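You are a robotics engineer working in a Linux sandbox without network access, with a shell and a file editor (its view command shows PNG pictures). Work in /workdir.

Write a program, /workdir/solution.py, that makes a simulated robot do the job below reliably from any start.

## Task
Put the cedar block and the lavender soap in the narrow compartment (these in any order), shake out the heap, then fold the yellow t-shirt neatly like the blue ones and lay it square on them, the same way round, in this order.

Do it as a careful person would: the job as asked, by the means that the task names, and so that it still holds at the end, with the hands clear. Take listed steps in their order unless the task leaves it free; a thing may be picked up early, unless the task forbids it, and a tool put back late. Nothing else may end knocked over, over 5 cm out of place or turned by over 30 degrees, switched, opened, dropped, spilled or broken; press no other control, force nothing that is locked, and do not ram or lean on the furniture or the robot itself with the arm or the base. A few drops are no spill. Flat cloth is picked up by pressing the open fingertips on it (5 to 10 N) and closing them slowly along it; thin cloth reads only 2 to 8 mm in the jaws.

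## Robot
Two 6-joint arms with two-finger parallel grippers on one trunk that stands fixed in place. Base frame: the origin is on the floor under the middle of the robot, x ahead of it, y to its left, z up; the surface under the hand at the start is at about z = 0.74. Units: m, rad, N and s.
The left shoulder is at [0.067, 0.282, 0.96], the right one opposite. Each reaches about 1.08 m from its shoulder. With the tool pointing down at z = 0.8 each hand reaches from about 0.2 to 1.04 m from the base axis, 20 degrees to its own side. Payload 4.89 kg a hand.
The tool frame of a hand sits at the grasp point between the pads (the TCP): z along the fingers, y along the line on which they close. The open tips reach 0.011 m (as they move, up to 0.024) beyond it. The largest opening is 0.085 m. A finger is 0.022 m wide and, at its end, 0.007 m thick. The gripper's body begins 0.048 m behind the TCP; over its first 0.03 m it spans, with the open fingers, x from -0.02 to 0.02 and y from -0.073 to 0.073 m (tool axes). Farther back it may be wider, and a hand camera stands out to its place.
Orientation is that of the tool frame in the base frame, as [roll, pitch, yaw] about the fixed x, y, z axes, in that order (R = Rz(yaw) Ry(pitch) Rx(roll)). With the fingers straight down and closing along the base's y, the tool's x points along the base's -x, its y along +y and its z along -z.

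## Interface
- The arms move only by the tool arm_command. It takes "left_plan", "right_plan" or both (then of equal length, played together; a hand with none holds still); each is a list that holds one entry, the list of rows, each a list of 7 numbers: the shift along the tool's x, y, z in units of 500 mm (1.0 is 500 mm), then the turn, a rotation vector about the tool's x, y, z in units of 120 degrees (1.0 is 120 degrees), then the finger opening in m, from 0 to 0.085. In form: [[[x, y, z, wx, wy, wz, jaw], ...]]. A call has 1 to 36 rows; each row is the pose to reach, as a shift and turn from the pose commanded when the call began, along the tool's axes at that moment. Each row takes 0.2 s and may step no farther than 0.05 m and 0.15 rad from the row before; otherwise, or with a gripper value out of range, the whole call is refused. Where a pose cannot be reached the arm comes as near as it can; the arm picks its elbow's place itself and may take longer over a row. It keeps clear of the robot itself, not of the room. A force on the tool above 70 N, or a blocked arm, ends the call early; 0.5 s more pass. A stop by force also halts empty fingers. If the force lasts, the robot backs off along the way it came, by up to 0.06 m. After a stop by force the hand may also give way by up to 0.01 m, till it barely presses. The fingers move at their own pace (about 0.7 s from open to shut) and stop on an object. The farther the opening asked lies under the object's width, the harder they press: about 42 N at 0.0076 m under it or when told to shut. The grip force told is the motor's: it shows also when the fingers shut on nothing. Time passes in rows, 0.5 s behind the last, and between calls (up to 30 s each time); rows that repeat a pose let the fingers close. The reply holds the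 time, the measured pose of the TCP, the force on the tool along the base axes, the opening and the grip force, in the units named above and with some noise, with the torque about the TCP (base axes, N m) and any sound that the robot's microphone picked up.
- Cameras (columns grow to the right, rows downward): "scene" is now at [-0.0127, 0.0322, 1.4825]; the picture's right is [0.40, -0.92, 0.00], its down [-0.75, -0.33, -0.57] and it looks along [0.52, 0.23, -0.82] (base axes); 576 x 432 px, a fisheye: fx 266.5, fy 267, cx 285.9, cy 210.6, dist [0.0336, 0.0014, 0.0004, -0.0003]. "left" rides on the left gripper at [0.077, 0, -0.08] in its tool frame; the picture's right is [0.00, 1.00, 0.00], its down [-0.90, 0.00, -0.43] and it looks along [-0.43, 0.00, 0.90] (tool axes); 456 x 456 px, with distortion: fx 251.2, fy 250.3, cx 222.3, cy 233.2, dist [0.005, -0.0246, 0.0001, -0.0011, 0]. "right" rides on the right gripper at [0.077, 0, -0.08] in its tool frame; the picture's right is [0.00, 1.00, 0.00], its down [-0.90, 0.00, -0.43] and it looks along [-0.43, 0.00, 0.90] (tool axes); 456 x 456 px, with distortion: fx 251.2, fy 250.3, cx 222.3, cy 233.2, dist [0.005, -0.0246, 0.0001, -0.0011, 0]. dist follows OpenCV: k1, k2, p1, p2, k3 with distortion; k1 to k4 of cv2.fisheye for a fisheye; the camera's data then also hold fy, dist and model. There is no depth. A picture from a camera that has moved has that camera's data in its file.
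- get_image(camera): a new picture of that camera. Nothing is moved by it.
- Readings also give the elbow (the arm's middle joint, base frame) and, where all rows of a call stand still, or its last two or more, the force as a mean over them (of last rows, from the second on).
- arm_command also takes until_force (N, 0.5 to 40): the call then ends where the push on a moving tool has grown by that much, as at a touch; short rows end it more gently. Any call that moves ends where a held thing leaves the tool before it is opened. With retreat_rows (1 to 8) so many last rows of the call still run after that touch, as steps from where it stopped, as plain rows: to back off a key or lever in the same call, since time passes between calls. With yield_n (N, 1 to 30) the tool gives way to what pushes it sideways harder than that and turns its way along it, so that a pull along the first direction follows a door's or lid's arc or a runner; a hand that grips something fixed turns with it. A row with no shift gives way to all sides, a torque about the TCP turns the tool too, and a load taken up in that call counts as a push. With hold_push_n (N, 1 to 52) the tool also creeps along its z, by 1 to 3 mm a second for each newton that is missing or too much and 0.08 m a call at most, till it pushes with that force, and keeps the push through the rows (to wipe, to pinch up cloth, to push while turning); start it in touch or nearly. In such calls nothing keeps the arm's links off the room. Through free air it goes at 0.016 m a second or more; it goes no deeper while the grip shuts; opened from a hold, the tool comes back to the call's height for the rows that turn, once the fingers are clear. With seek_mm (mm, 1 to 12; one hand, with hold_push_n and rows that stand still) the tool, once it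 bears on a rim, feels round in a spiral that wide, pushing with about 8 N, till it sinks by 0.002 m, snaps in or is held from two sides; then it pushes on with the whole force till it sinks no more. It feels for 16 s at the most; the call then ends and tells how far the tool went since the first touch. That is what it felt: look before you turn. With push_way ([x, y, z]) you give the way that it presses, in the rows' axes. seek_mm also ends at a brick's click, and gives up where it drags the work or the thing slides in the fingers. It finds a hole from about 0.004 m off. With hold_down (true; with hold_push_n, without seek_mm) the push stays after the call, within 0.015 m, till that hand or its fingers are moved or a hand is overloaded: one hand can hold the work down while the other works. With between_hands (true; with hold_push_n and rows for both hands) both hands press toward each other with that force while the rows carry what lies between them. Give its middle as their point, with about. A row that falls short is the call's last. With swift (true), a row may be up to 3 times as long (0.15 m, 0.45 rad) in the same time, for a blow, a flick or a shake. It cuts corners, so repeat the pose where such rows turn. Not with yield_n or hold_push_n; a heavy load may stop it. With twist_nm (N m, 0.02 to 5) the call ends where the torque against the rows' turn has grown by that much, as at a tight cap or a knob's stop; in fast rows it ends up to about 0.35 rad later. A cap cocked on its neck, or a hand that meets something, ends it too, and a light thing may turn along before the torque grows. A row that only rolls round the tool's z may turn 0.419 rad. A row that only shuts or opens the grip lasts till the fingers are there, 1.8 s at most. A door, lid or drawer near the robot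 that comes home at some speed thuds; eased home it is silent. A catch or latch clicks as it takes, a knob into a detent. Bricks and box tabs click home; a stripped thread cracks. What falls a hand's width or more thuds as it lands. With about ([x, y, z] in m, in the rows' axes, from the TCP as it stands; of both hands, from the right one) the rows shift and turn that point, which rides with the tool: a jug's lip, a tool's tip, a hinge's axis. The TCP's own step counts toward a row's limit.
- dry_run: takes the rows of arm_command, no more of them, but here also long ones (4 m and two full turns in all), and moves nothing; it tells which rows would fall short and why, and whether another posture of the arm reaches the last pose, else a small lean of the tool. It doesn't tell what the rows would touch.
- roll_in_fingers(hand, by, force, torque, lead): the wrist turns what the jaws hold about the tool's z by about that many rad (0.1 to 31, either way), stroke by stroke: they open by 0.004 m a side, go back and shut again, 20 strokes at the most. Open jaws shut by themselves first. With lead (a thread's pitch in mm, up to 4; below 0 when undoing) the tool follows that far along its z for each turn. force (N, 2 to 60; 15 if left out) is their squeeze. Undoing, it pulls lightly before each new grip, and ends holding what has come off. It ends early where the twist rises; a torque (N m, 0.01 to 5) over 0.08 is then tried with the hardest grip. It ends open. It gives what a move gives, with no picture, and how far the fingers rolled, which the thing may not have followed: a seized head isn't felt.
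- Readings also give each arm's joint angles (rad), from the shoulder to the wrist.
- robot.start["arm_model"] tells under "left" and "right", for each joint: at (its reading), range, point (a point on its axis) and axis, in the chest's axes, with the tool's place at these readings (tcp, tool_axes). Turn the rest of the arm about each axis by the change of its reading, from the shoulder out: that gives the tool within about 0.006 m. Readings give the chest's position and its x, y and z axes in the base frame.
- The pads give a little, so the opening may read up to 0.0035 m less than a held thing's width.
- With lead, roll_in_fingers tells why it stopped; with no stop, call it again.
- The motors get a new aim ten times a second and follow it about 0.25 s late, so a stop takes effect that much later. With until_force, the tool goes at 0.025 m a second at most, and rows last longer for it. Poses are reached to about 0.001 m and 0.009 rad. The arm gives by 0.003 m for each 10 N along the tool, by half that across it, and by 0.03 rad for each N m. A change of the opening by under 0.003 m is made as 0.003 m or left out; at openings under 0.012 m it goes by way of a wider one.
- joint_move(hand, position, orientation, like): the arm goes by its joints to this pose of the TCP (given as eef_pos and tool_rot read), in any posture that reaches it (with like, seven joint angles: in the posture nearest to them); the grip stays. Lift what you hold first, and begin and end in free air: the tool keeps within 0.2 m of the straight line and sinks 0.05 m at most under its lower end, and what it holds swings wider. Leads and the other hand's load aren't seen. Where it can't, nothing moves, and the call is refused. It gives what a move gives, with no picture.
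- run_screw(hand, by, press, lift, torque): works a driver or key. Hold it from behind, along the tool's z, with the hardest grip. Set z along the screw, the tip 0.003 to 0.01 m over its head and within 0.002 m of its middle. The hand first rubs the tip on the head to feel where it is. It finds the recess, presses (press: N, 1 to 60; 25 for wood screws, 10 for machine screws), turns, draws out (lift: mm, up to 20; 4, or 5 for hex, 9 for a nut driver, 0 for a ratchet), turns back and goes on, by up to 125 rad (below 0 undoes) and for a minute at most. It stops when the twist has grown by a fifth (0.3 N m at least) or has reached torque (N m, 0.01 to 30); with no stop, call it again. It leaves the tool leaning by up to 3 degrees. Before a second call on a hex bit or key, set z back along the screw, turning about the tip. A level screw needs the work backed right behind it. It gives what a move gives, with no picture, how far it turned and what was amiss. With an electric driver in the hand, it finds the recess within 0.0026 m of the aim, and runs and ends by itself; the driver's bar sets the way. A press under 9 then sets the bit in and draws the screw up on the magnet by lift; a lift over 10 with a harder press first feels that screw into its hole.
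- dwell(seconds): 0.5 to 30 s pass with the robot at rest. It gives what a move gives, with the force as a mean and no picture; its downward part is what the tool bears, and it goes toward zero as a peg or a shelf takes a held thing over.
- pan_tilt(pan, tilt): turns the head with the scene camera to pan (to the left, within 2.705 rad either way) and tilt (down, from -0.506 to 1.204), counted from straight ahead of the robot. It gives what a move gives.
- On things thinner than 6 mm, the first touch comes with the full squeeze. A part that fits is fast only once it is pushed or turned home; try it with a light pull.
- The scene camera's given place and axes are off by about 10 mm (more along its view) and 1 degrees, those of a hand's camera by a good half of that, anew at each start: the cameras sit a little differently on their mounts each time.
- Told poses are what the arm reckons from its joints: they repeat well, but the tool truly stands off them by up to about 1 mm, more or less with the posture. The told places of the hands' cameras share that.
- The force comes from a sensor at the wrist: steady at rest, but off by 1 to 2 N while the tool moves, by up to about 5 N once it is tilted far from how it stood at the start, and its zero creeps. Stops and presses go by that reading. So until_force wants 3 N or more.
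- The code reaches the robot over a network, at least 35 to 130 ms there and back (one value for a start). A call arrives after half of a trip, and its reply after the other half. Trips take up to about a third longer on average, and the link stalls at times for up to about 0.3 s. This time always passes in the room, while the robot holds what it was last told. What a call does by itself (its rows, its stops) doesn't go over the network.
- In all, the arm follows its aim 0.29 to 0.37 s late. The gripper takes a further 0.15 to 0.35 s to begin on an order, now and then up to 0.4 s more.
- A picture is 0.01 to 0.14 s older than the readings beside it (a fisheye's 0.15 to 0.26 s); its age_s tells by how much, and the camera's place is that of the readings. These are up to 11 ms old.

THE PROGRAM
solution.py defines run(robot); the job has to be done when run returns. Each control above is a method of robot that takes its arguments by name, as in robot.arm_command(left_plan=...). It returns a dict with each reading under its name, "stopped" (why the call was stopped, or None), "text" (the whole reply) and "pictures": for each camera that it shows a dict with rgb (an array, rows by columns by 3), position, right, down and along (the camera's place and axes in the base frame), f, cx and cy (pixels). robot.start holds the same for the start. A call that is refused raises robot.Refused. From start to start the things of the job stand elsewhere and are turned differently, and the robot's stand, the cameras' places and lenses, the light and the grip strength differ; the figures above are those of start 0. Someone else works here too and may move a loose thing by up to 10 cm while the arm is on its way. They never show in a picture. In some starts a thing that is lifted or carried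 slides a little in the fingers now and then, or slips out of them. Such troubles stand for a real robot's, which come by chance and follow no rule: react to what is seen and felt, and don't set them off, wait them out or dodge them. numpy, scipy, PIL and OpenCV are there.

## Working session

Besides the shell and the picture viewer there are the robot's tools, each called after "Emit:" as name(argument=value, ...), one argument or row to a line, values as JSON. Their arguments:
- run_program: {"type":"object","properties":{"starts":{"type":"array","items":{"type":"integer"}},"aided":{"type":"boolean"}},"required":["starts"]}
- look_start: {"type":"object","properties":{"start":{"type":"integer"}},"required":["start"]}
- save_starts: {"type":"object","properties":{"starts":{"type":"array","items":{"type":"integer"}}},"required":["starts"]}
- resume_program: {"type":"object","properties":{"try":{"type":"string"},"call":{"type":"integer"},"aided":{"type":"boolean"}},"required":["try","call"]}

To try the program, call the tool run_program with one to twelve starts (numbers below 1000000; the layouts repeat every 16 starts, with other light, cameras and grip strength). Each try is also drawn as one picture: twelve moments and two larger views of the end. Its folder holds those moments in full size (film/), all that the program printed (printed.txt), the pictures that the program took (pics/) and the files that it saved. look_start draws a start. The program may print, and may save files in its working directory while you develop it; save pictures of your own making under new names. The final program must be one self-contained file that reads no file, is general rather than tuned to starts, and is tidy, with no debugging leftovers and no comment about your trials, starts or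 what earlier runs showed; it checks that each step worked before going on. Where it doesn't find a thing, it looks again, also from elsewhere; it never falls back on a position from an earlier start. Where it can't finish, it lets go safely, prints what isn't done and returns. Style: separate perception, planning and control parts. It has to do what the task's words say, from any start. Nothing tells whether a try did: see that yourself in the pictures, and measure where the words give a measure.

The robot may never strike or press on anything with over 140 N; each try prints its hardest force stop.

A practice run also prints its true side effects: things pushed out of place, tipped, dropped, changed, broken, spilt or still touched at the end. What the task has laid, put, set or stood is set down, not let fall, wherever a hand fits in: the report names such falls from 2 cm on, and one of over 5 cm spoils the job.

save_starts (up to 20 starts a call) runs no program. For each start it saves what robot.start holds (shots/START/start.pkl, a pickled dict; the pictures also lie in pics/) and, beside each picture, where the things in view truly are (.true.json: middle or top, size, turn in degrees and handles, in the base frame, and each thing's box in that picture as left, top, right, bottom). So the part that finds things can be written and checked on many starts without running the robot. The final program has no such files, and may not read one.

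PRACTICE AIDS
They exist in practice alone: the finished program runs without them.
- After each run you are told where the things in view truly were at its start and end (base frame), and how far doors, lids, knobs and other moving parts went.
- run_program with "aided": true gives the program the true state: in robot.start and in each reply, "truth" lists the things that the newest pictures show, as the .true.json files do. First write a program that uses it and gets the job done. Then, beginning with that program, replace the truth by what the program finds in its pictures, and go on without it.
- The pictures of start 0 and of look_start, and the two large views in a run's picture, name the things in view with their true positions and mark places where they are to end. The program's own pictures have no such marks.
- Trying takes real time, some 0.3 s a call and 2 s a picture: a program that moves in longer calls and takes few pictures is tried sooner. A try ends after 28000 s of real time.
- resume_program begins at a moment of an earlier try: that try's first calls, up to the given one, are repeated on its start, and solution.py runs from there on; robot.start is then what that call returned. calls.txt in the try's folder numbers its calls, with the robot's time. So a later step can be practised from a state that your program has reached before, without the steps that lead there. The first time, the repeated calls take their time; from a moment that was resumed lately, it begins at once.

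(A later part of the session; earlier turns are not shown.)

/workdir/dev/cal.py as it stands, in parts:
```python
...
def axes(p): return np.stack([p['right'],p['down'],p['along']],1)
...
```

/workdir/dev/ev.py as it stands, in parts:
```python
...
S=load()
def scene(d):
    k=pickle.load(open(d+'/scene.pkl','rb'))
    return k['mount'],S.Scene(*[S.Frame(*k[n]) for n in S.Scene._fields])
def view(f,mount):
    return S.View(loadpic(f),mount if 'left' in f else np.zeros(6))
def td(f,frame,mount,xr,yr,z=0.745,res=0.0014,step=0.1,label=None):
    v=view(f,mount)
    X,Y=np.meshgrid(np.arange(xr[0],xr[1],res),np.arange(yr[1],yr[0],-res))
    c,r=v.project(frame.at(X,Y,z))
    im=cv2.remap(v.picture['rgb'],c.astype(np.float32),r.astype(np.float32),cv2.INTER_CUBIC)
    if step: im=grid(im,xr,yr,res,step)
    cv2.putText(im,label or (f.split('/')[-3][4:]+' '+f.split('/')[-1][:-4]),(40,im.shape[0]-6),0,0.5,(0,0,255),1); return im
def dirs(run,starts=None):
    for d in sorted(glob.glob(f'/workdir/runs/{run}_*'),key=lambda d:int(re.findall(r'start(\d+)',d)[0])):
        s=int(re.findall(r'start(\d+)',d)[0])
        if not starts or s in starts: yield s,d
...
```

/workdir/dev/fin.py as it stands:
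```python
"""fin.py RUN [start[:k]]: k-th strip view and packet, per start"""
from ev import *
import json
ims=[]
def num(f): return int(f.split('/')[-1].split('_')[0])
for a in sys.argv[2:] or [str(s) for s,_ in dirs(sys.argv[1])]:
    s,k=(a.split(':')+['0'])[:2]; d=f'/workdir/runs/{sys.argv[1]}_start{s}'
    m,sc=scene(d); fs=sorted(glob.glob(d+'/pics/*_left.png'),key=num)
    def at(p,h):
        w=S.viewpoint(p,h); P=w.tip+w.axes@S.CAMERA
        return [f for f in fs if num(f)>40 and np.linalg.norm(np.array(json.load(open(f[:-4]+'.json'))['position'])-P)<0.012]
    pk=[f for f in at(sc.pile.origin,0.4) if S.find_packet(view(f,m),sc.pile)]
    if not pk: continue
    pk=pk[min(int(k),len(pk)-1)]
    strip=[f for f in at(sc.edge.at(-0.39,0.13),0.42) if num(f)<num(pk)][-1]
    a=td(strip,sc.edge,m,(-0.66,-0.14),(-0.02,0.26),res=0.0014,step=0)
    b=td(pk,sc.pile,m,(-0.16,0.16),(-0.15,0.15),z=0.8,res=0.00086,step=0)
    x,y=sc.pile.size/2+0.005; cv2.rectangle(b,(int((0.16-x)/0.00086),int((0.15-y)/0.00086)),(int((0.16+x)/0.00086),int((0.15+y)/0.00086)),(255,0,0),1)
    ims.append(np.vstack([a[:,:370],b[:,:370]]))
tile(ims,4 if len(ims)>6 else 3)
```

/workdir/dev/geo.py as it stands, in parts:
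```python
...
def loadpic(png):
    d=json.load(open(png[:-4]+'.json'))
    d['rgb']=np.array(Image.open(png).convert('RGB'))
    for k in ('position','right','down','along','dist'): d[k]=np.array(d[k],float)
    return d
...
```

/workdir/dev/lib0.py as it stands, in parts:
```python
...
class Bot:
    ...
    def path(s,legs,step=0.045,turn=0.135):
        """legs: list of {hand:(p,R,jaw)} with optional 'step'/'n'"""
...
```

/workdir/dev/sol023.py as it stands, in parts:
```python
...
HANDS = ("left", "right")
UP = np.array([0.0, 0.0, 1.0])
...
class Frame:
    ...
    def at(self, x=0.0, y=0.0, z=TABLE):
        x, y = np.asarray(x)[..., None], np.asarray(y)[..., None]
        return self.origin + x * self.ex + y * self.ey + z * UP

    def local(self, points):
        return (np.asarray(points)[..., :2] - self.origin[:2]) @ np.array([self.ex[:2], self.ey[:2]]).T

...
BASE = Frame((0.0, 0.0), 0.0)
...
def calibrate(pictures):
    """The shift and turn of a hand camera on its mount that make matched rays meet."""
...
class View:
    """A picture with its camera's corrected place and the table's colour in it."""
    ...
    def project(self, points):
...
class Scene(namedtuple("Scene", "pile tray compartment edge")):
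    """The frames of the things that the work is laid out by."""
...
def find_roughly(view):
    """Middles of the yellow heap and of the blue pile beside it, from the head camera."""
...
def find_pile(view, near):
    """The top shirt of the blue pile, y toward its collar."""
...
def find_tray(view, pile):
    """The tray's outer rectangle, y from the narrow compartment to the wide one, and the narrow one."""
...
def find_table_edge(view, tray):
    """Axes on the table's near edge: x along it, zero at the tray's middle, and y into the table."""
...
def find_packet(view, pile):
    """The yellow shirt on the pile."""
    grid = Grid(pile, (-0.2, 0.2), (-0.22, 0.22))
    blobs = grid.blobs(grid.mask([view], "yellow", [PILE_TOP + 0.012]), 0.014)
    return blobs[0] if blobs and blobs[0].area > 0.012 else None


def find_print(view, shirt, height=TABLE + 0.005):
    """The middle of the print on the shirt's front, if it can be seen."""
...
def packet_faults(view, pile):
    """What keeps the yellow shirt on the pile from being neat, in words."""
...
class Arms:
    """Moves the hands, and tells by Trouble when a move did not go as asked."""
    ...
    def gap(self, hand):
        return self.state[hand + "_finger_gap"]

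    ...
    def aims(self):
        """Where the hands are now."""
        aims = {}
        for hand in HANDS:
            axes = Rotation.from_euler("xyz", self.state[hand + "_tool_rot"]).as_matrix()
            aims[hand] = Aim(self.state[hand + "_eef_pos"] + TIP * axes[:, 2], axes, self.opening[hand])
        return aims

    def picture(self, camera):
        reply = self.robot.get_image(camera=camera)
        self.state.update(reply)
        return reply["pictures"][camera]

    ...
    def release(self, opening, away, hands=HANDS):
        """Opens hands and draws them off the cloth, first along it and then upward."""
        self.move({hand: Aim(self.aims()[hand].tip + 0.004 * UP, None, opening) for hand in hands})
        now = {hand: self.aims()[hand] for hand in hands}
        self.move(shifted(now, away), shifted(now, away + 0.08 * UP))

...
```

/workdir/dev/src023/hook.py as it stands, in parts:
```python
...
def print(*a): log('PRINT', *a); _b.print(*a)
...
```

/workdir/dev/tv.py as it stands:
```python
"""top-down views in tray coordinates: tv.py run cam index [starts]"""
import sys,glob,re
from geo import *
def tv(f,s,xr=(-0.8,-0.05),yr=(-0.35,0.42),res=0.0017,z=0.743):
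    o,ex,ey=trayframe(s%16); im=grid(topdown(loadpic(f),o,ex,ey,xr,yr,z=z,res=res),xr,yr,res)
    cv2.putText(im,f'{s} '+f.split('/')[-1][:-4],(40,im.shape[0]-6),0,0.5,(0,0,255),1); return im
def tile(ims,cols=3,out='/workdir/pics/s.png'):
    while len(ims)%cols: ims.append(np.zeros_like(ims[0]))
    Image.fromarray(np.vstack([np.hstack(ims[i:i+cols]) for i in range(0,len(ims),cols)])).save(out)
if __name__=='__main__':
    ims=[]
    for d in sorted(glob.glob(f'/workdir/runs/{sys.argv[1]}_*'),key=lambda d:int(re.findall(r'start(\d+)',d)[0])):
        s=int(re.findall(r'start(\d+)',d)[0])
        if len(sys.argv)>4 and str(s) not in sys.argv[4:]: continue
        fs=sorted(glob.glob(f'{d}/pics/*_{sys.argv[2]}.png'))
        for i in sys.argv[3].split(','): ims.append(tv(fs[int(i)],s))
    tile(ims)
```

View /workdir/runs/023_start197/film.png

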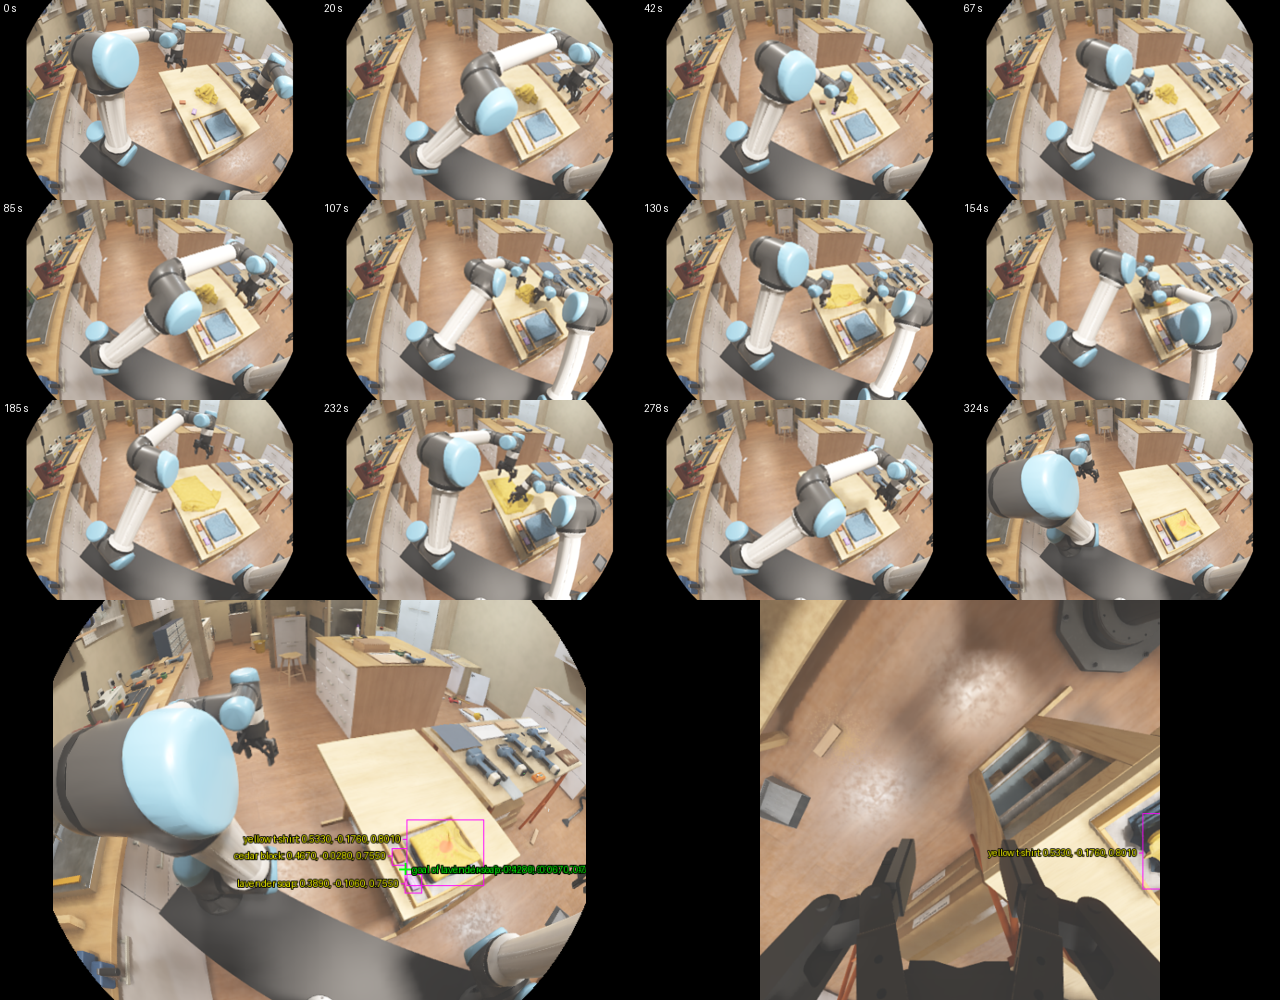

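```bash
cd /workdir/dev; cat > rescene.py <<'E'
"""rescene.py RUN: recompute scene.pkl of runs made by the final build, from their own pictures"""
from ev import *
import os
def num(f): return int(f.split('/')[-1].split('_')[0])
for s,d in dirs(sys.argv[1]):
    fs=sorted(glob.glob(d+'/pics/*_left.png'),key=num)
    ps=[loadpic(f) for f in fs[:11]]
    m=S.calibrate(ps[:8])
    heap,pile=S.find_roughly(S.View(loadpic(d+'/pics/000_scene.png')))
    pile=S.find_pile(S.View(ps[8],m),pile)
    tray,comp=S.find_tray(S.View(ps[9],m),pile)
    edge=S.find_table_edge(S.View(ps[10],m),tray)
    sc=S.Scene(pile,tray,comp,edge)
    pickle.dump({'mount':m,**{k:(f.origin,f.angle,f.size) for k,f in sc._asdict().items()}},open(d+'/scene.pkl','wb'))
    v=view(fs[-1],m); p=S.find_packet(v,pile); x,y=pile.local(p.outline).T
    spot=S.find_print(v,p,S.PILE_TOP+0.025)
    print(s,'pile',pile.origin[:2].round(3),pile.size.round(3),'edges',np.round([x.min(),x.max(),y.min(),y.max()],3),'print',pile.local(spot).round(3),S.packet_faults(v,pile))
E
python rescene.py 023 && python fin.py 023
python - <<'E'
for s in (197,193,194):
    L=[l.split() for l in open(f'/workdir/runs/023_start{s}/calls.txt')]
    t=0; out=[]
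    for l in L:
        out.append('|%s '%l[0] if l[3]=='get_image' else '%.1f '%(float(l[1])-t)); t=float(l[1])
    print(s,''.join(out)); print()
E
```

```text
192 pile [ 0.512 -0.205] [0.18  0.215] edges [-0.08   0.102 -0.114  0.12 ] print [ 0.01 -0.01] []
193 pile [ 0.478 -0.251] [0.179 0.216] edges [-0.094  0.086 -0.11   0.116] print [-0.006 -0.009] []
194 pile [ 0.472 -0.247] [0.178 0.214] edges [-0.08   0.098 -0.106  0.12 ] print [ 0.007 -0.003] []
195 pile [ 0.581 -0.136] [0.18  0.216] edges [-0.086  0.102 -0.11   0.12 ] print [ 0.003 -0.004] []
196 pile [ 0.654 -0.139] [0.18  0.217] edges [-0.078  0.096 -0.11   0.114] print [ 0.002 -0.007] []
197 pile [ 0.543 -0.177] [0.179 0.215] edges [-0.092  0.096 -0.116  0.114] print [ 0.001 -0.009] []
198 pile [ 0.596 -0.071] [0.178 0.217] edges [-0.096  0.092 -0.116  0.104] print [-0.011 -0.013] []
199 pile [ 0.587 -0.226] [0.178 0.214] edges [-0.098  0.088 -0.106  0.106] print [-0.011 -0.002] []
200 pile [ 0.569 -0.034] [0.18  0.217] edges [-0.104  0.09  -0.116  0.108] print [-0.002 -0.012] []
201 pile [ 0.582 -0.06 ] [0.179 0.217] edges [-0.08   0.102 -0.116  0.116] print [ 0.009 -0.008] []
202 pile [ 0.506 -0.142] [0.178 0.214] edges [-0.092  0.104 -0.11   0.118] print [-0.002 -0.003] []
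203 pile [ 0.553 -0.168] [0.18  0.217] edges [-0.104  0.092 -0.112  0.122] print [ 0.005 -0.006] []
197 3.9 |2 2.8 |4 2.8 |6 4.4 |8 2.3 |10 2.9 |12 2.9 |14 5.8 |16 1.2 |18 3.0 |20 1.8 |22 2.4 |24 3.8 |26 3.5 1.4 4.0 3.6 1.3 1.4 1.7 |34 2.9 |36 1.9 |38 3.5 1.6 4.2 3.5 1.4 1.6 1.9 |46 2.2 |48 1.1 |50 2.7 |52 2.7 |54 2.4 |56 5.5 2.5 2.0 3.4 3.9 5.8 3.4 3.2 6.3 1.0 1.8 1.6 3.5 |70 5.9 2.5 2.0 5.8 5.0 3.0 3.4 8.4 1.6 1.9 1.7 1.4 4.8 |84 5.7 1.6 2.0 1.6 1.3 4.2 |91 1.4 |93 5.3 1.6 2.0 5.8 2.0 2.6 1.7 1.5 2.8 |103 1.6 1.7 1.4 5.5 |108 4.7 1.5 2.0 5.8 2.1 3.3 2.6 1.4 3.3 |118 2.6 1.4 8.0 |122 3.1 |124 4.9 1.6 2.0 5.8 7.3 4.9 3.8 1.7 1.4 3.3 |135 1.2 1.0 4.1 

193 3.0 |2 1.8 |4 2.7 |6 4.4 |8 2.5 |10 2.9 |12 2.9 |14 6.1 |16 1.2 |18 3.0 |20 2.0 |22 2.1 |24 3.2 |26 3.5 1.5 3.5 3.4 1.4 1.4 2.1 |34 3.0 |36 2.1 |38 3.5 1.6 4.0 3.5 1.4 1.3 1.7 |46 2.1 |48 1.1 |50 2.9 |52 2.7 |54 2.5 |56 5.0 2.5 1.9 3.4 3.2 5.6 2.4 3.6 0.9 6.2 1.6 1.4 3.3 |70 6.0 2.5 2.0 5.8 4.8 3.0 3.4 8.3 1.6 2.0 1.6 1.4 5.3 |84 6.0 1.6 2.0 2.2 1.5 4.7 |91 1.4 |93 5.5 1.6 2.0 5.8 2.9 3.3 1.6 1.6 3.1 |103 1.7 1.4 4.1 |107 4.8 1.5 2.0 5.8 1.2 2.4 1.7 1.3 3.6 |117 1.7 1.4 8.1 |121 3.0 |123 5.8 2.5 2.0 2.5 7.5 4.8 4.0 1.6 1.4 3.2 |134 1.4 1.0 4.5 

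194 3.5 |2 2.6 |4 2.6 |6 4.3 |8 3.1 |10 3.6 |12 2.9 |14 6.7 |16 1.1 |18 4.0 |20 2.6 |22 2.9 |24 3.3 |26 3.4 1.5 3.8 3.4 1.3 2.2 1.3 |34 3.5 |36 2.7 |38 3.4 1.5 3.1 3.5 1.3 1.3 1.6 |46 2.0 |48 1.1 |50 3.6 |52 3.5 |54 2.4 |56 5.3 2.4 1.9 5.7 3.8 5.9 3.2 3.1 6.1 1.5 1.4 3.0 |69 6.0 2.4 1.9 1.5 4.8 3.0 3.5 8.1 1.7 1.9 1.5 1.3 5.0 |83 2.1 |85 5.4 2.4 1.9 5.7 1.9 2.5 1.5 1.3 3.0 |95 1.7 1.5 1.3 4.1 |100 5.0 1.5 2.0 5.7 1.9 2.5 1.5 1.3 3.5 |110 1.5 1.3 5.5 |114 3.8 |116 6.2 1.5 1.9 3.5 7.4 5.1 3.8 1.5 1.5 3.0 |127 1.3 0.9 4.6 
```

View /workdir/pics/s.png

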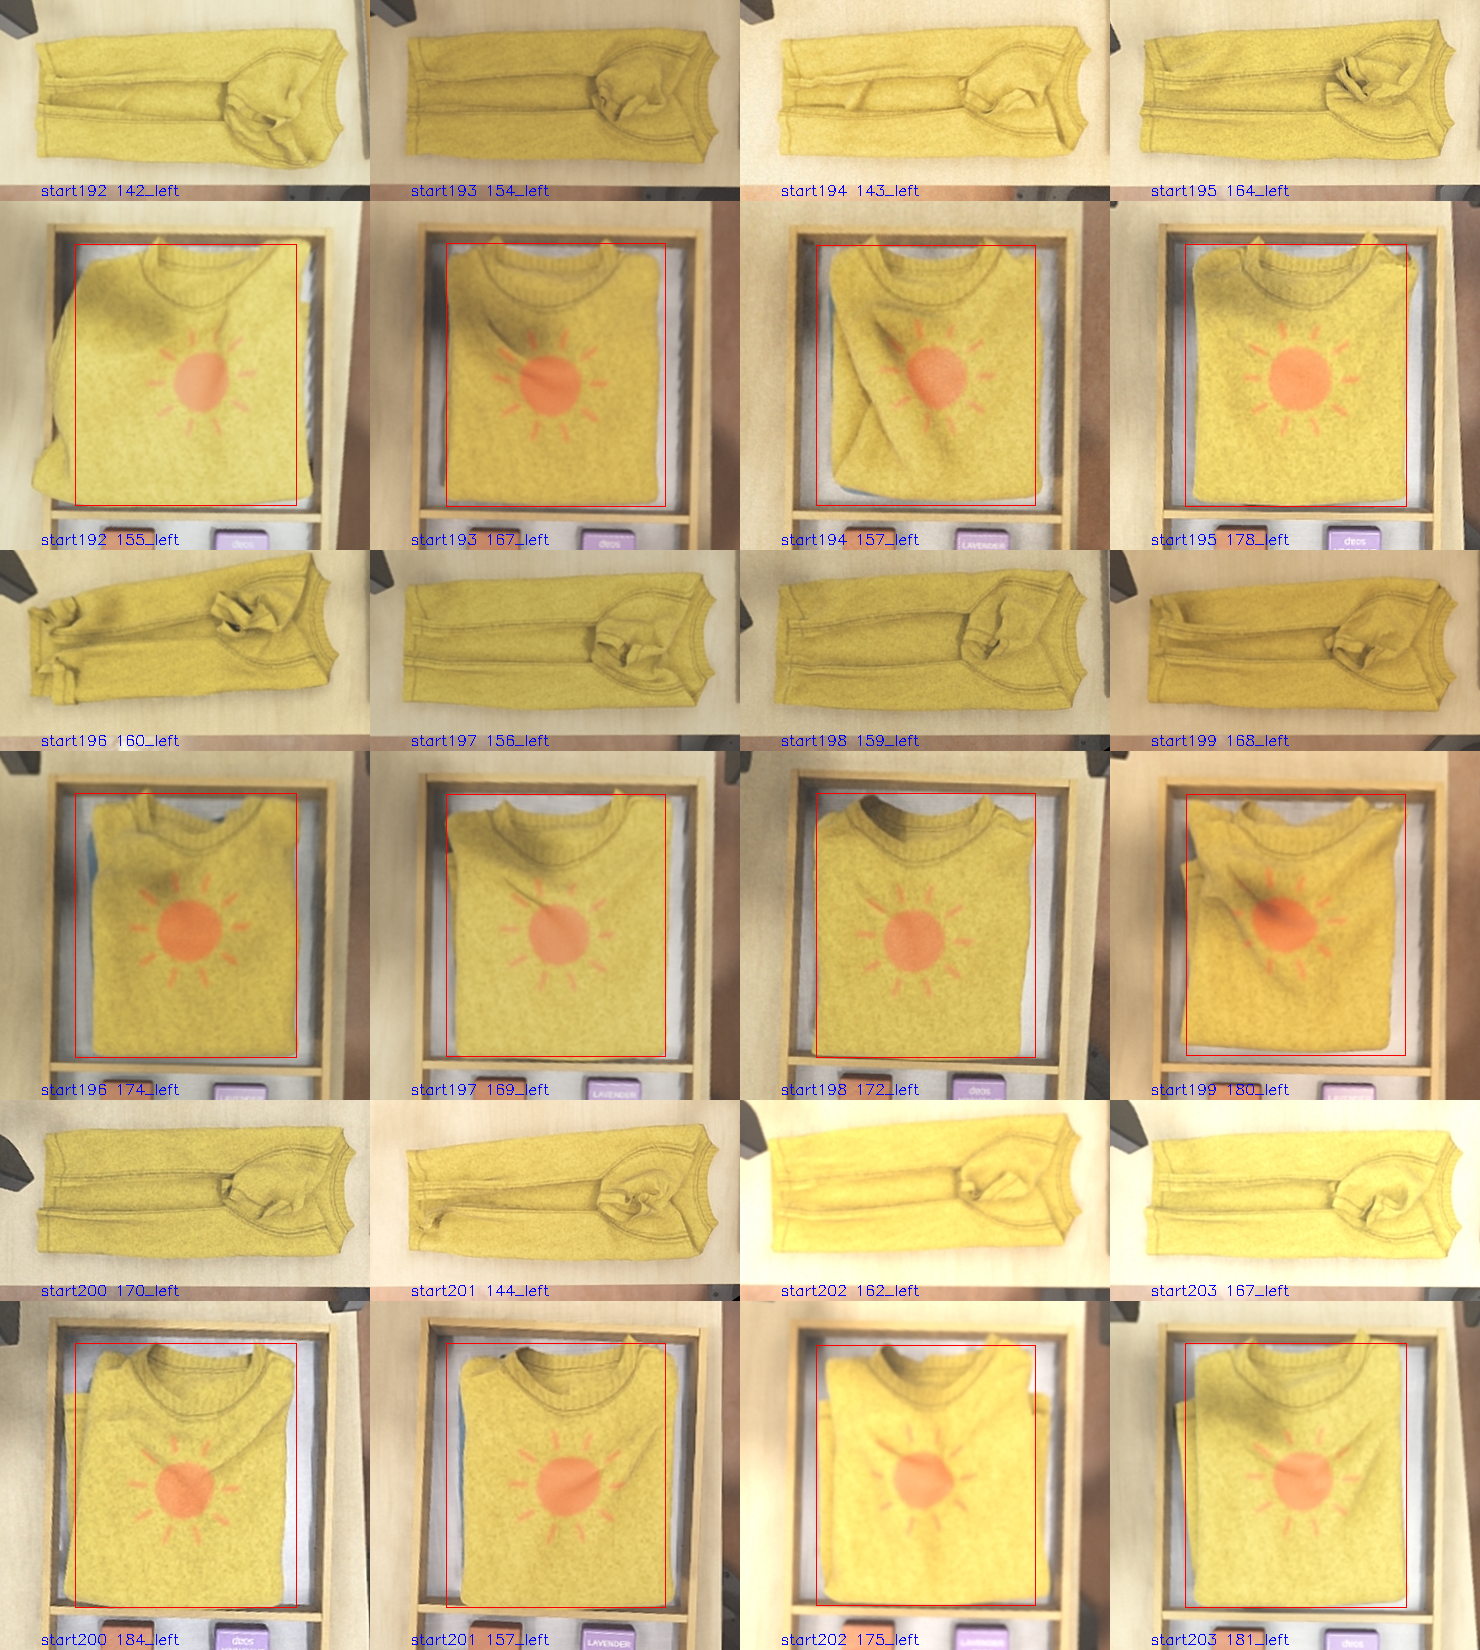

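```bash
cd /workdir/dev; cat > /tmp/v.py <<'E'
import sys; sys.path.insert(0,'/workdir/dev')
from ev import *
from PIL import Image
def num(f): return int(f.split('/')[-1].split('_')[0])
top=[];bot=[]
for s in (192,194,199):
    d=f'/workdir/runs/023_start{s}'; m,sc=scene(d); fs=sorted(glob.glob(d+'/pics/*_left.png'),key=num)
    b=td(fs[-1],sc.pile,m,(-0.16,0.16),(-0.21,0.15),z=0.8,res=0.00068,step=0)
    x,y=sc.pile.size/2+0.005; cv2.rectangle(b,(int((0.16-x)/0.00068),int((0.15-y)/0.00068)),(int((0.16+x)/0.00068),int((0.15+y)/0.00068)),(255,0,0),1)
    top.append(b[:,:470])
    f=sorted(glob.glob(d+'/film/*.png'))[-1]; im=np.array(Image.open(f).convert('RGB')); print(im.shape)
    v=view(d+'/pics/000_scene.png',m); c,r=v.project(sc.pile.at(0,0,0.8)); k=im.shape[1]/576; c,r=int(c*k),int(r*k); h=int(55*k)
    bot.append(cv2.resize(im[max(r-h,0):r+h,max(c-h,0):c+h],(470,470),interpolation=cv2.INTER_CUBIC))
Image.fromarray(np.vstack([np.hstack(top),np.hstack(bot)])).save('/workdir/pics/s.png')
E
python /tmp/v.py
```

```text
(400, 640, 3)
(400, 640, 3)
(400, 640, 3)
```

View /workdir/pics/s.png

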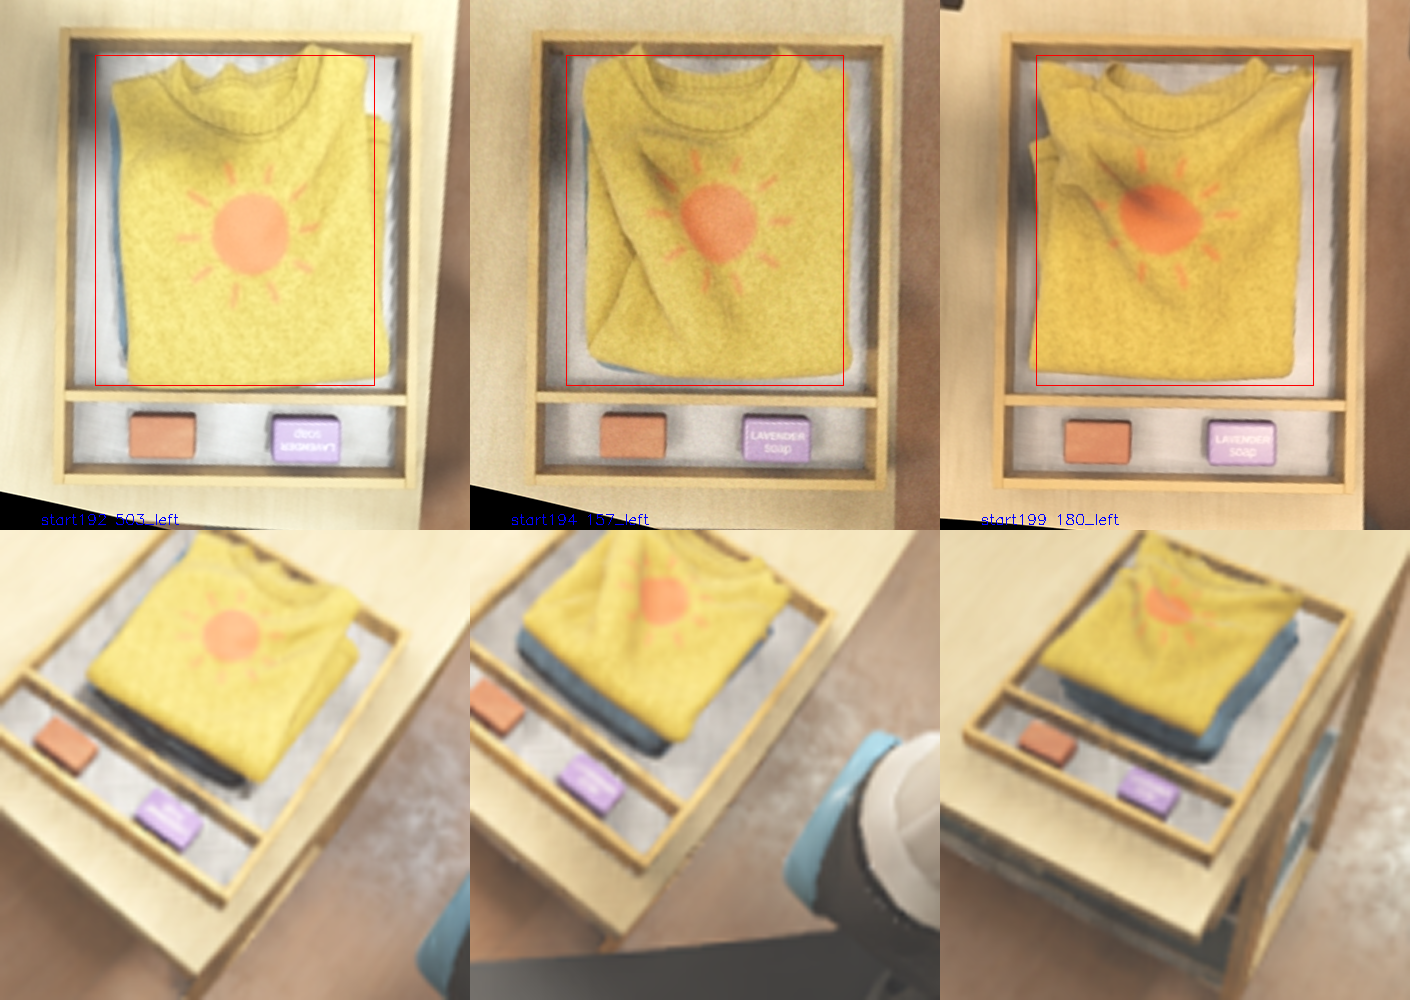

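```bash
cd /workdir/dev; cat > /tmp/v2.py <<'E'
import sys; sys.path.insert(0,'/workdir/dev')
from ev import *
def num(f): return int(f.split('/')[-1].split('_')[0])
ims=[]
for s,d in dirs('021'):
    m,sc=scene(d); fs=sorted(glob.glob(d+'/pics/*_left.png'),key=num)
    b=td(fs[-1],sc.pile,m,(-0.14,0.14),(-0.14,0.14),z=0.8,res=0.0009,step=0); ims.append(b[:310,:310])
tile(ims,4)
E
python /tmp/v2.py
python - <<'E'
for s in (199,192):
    L=[l.split() for l in open(f'/workdir/runs/023_start{s}/calls.txt')]
    t=0; out=[]
    for l in L[:160]:
        out.append('|%s '%l[0] if l[3]=='get_image' else '%.1f '%(float(l[1])-t)); t=float(l[1])
    print(s,''.join(out)); print()
E
cat /workdir/dev/sol023.py > /workdir/solution.py; cat >> /workdir/solution.py <<'E'


def run(robot):
    np.set_printoptions(precision=4, suppress=True, linewidth=200)
    arms = Arms(robot); arms.opening = {h: 0.0 for h in HANDS}
    def show(tag):
        for h in HANDS:
            a = arms.aims()[h]
            print(tag, h, a.tip, 'z', a.axes[:, 2], 'y', a.axes[:, 1], 'F', arms.state[h + '_wrist_force'], 'T', arms.state[h + '_ft_torque'], 'gap', arms.gap(h), arms.state[h + '_joint angles'])
    show('before'); print(robot.start['text'][-600:])
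    try:
        arms.release(0.03, -0.02 * BASE.ex + 0.02 * UP)
    except Trouble as t:
        print('TROUBLE', t); print(arms.state['text'][-900:])
    show('after')
    for c in ('left', 'scene'): arms.picture(c)
E
```

```text
199 4.0 |2 2.5 |4 2.6 |6 4.2 |8 2.2 |10 2.7 |12 2.8 |14 5.5 |16 1.0 |18 3.0 |20 1.7 |22 2.2 |24 4.3 |26 3.4 1.3 4.5 3.5 1.2 1.3 1.6 |34 2.7 |36 2.9 |38 3.4 1.4 2.7 3.5 1.3 1.3 1.7 |46 2.2 |48 1.1 |50 2.6 |52 2.6 |54 2.4 |56 5.5 2.3 1.9 5.7 1.8 1.3 1.5 1.5 3.9 |66 2.7 |68 2.4 |70 4.5 1.6 2.5 5.7 3.7 6.2 3.1 3.1 6.3 1.5 1.3 3.6 |83 5.7 2.2 1.9 2.5 4.3 2.9 3.4 8.4 1.4 1.9 1.5 1.3 4.5 |97 5.8 1.5 1.9 1.5 1.3 4.7 |104 2.2 |106 6.1 2.4 1.9 1.5 1.8 2.5 1.5 1.3 2.9 |116 1.6 1.4 1.3 4.3 |121 5.7 1.5 1.9 5.7 1.1 3.1 2.4 1.4 3.2 |131 1.5 1.3 5.9 |135 2.9 |137 5.5 1.6 1.9 2.9 8.5 5.0 3.8 1.5 1.2 4.2 |148 1.3 0.8 4.3 

192 2.8 |2 1.9 |4 2.6 |6 4.3 |8 2.5 |10 2.9 |12 2.9 |14 5.6 |16 1.1 |18 3.0 |20 1.7 |22 2.4 |24 1.9 |26 3.4 1.4 3.6 3.5 1.6 1.3 1.4 |34 2.8 |36 2.3 |38 3.5 1.6 3.0 3.4 1.4 1.3 1.7 |46 2.0 |48 1.3 |50 2.6 |52 2.7 |54 2.4 |56 4.8 1.6 1.9 5.8 3.0 5.6 2.4 3.1 6.3 1.6 1.3 3.6 |69 6.3 2.4 2.0 1.5 4.8 3.0 3.3 8.1 1.6 2.0 1.5 1.4 4.4 |83 1.4 |85 6.0 3.3 1.9 5.8 2.1 2.5 1.6 1.6 3.0 |95 1.7 1.3 4.4 |99 4.4 1.6 1.9 2.6 1.1 2.6 1.6 1.3 3.6 |109 1.6 1.4 7.7 |113 2.9 |115 5.6 1.6 1.9 5.8 7.2 4.6 3.8 1.6 1.4 3.3 |126 1.4 0.9 1.0 |130 3.8 1.6 1.9 5.8 4.3 4.4 1.5 1.6 3.9 |140 2.8 |142 2.4 |144 5.3 2.4 2.6 5.8 2.9 3.8 2.4 3.2 6.1 1.6 1.4 3.7 |157 2.7 |159 2.4 
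```

View /workdir/pics/s.png

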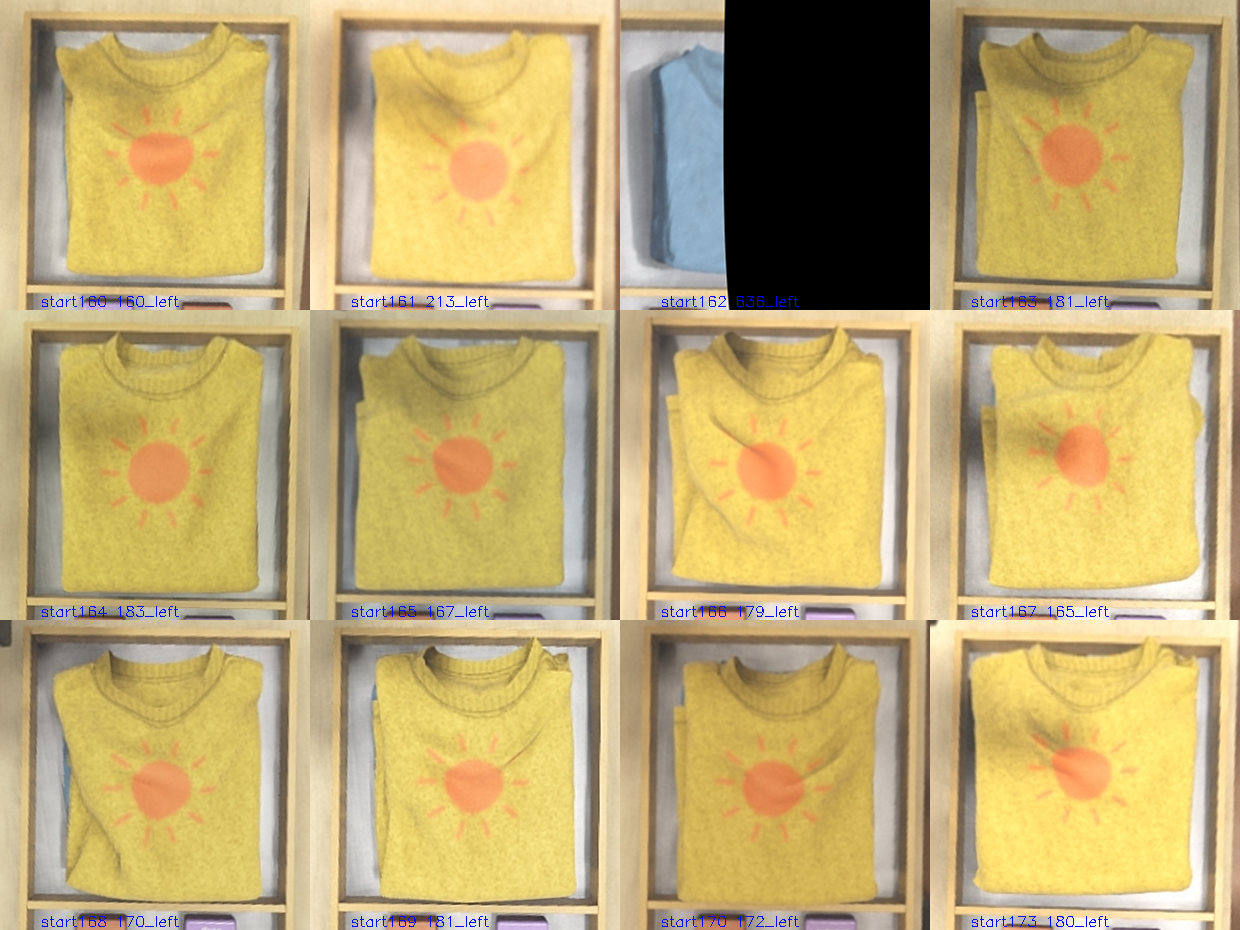

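Emit:
resume_program(
  try="023_start197",
  call=65,
)

```text
start 197: the program ran to its end; ended at 131 s after 3 calls; force stops 1, the hardest at 70 N; side effects: ct tee is still touched; picture: runs/024_start197/film.png
truly, at the start (base frame, m): cedar block middle [0.637, 0.164, 0.75], turned 113.0 degrees; narrow compartment top [0.428, -0.067, 0.745], turned -135.0 degrees; lavender soap middle [0.589, 0.05, 0.75], turned -176.0 degrees; yellow t-shirt middle [0.819, 0.003, 0.772], its own corners (two of the hem, then the upper outer ends) [[0.776, 0.07, 0.741], [0.818, 0.011, 0.741], [0.757, -0.088, 0.741], [0.859, 0.089, 0.741]], the middle of its top edge [0.84, -0.081, 0.745], 21% lying open; folded blue t-shirt middle [0.543, -0.18, 0.776], turned -134.0 degrees; folded blue t-shirt middle [0.546, -0.189, 0.755], turned -136.0 degrees; wardrobe tray middle [0.523, -0.163, 0.755], turned -135.0 degrees
truly, at the end (base frame, m): cedar block middle [0.467, -0.028, 0.755], turned 45.0 degrees; narrow compartment top [0.428, -0.067, 0.745], turned -135.0 degrees; lavender soap middle [0.389, -0.106, 0.755], turned -136.0 degrees; yellow t-shirt middle [0.78, 0.001, 0.748], its own corners (two of the hem, then the upper outer ends) [[0.821, 0.232, 0.742], [0.984, -0.016, 0.742], [0.813, -0.203, 0.748], [0.601, 0.12, 0.75]], the middle of its top edge [0.814, 0.018, 0.746], 60% lying open; folded blue t-shirt middle [0.543, -0.18, 0.776], turned -134.0 degrees; folded blue t-shirt middle [0.546, -0.189, 0.755], turned -136.0 degrees; wardrobe tray middle [0.523, -0.163, 0.755], turned -135.0 degrees; cordless stapler middle [1.123, -0.331, 0.807], turned -42.0 degrees
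before left [0.5954 0.1632 0.7517] z [ 0.0055  0.0036 -1.    ] y [0.8396 0.5432 0.0066] F [2.9, -1.8, -0.1] T [-0.23, 0.0, 0.0] gap 0.0024 [0.222, 0.564, 0.0, 1.883, 2.452, 1.576, -0.775]
before right [ 0.8169 -0.2046  0.7516] z [-0.0023 -0.0044 -1.    ] y [-0.8434  0.5373 -0.0004] F [-1.7, 2.6, -0.4] T [0.14, 0.01, 0.04] gap 0.004 [0.108, 0.922, 0.0, 1.182, 2.1, 1.576, -0.897]
ft_elbow: [0.28, 0.3629, 1.319]
right_eef_pos: [0.817, -0.2045, 0.7756]
right_tool_rot: [3.142, -0.005, -2.138]
right_wrist_force: [-1.7, 2.6, -0.4]
right_ft_torque: [0.14, 0.01, 0.04]
right_finger_gap: 0.004
right_finger_force: 35.3
right_joint angles: [0.108, 0.922, 0.0, 1.182, 2.1, 1.576, -0.897]
right_elbow: [0.396, -0.3768, 1.217]
left joints allow a turn about the tool's z of: [2.269, -3.84]
right joints allow a turn about the tool's z of: [3.84, -2.094]
chest position: [-0.0002, -0.0001, 0.96]
chest axes: [[1.0, 0.0, 0.0], [0.0, 1.0, 0.0], [0.0, 0.0, 1.0]]
head pan, tilt: [0.478, 0.838]
TROUBLE stopped in row 1 (left hand): the force on the tool passed its limit at 70 N (the readings are from after the stop); the commanded pose is now the measured one
nger_force: 0.0
left_joint angles: [0.222, 0.565, 0.0, 1.883, 2.454, 1.574, -0.775]
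left_elbow: [0.2812, 0.363, 1.319]
right_eef_pos: [0.8168, -0.2042, 0.7762]
right_tool_rot: [-3.141, -0.007, -2.136]
right_wrist_force: [1.0, 0.7, -0.2]
right_ft_torque: [-0.09, 0.13, -0.02]
right_finger_gap: 0.0301
right_finger_force: 0.0
right_joint angles: [0.108, 0.922, 0.0, 1.178, 2.096, 1.576, -0.897]
right_elbow: [0.396, -0.3768, 1.217]
left joints allow a turn about the tool's z of: [2.269, -3.84]
right joints allow a turn about the tool's z of: [3.84, -2.094]
chest position: [-0.0001, -0.0, 0.96]
chest axes: [[1.0, 0.0, -0.0001], [0.0, 1.0, -0.0001], [0.0001, 0.0001, 1.0]]
head pan, tilt: [0.478, 0.838]
stops so far: 1, the hardest at 70 N
stopped in row 1 (left hand): the force on the tool passed its limit at 70 N (the readings are from after the stop); the commanded pose is now the measured one
after left [0.5958 0.1625 0.7514] z [ 0.0058  0.0014 -1.    ] y [0.8396 0.5432 0.0056] F [0.1, 1.5, -0.4] T [-0.21, 0.01, 0.0] gap 0.0304 [0.222, 0.565, 0.0, 1.883, 2.454, 1.574, -0.775]
after right [ 0.8167 -0.2043  0.7522] z [-0.0032 -0.0062 -1.    ] y [-0.8445  0.5356 -0.0006] F [1.0, 0.7, -0.2] T [-0.09, 0.13, -0.02] gap 0.0301 [0.108, 0.922, 0.0, 1.178, 2.096, 1.576, -0.897]
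```

```bash
cd /workdir; cp dev/sol023.py solution.py; cmp solution.py runs/023_start192/solution.py && echo "identical to the tested program"; ls runs/024_start197/pics; python - <<'E'
from PIL import Image; import glob
fs=sorted(glob.glob('/workdir/runs/024_start197/pics/*.png'))
l=[f for f in fs if 'left' in f][-1]; s=[f for f in fs if 'scene' in f][-1]
a,b=Image.open(l).convert('RGB'),Image.open(s).convert('RGB')
im=Image.new('RGB',(a.width+b.width,max(a.height,b.height))); im.paste(a,(0,0)); im.paste(b,(a.width,0)); im.resize((im.width*3//2,im.height*3//2)).save('/workdir/pics/s.png')
E
```

```text
identical to the tested program
087_left.json
087_left.png
088_scene.json
088_scene.png
```

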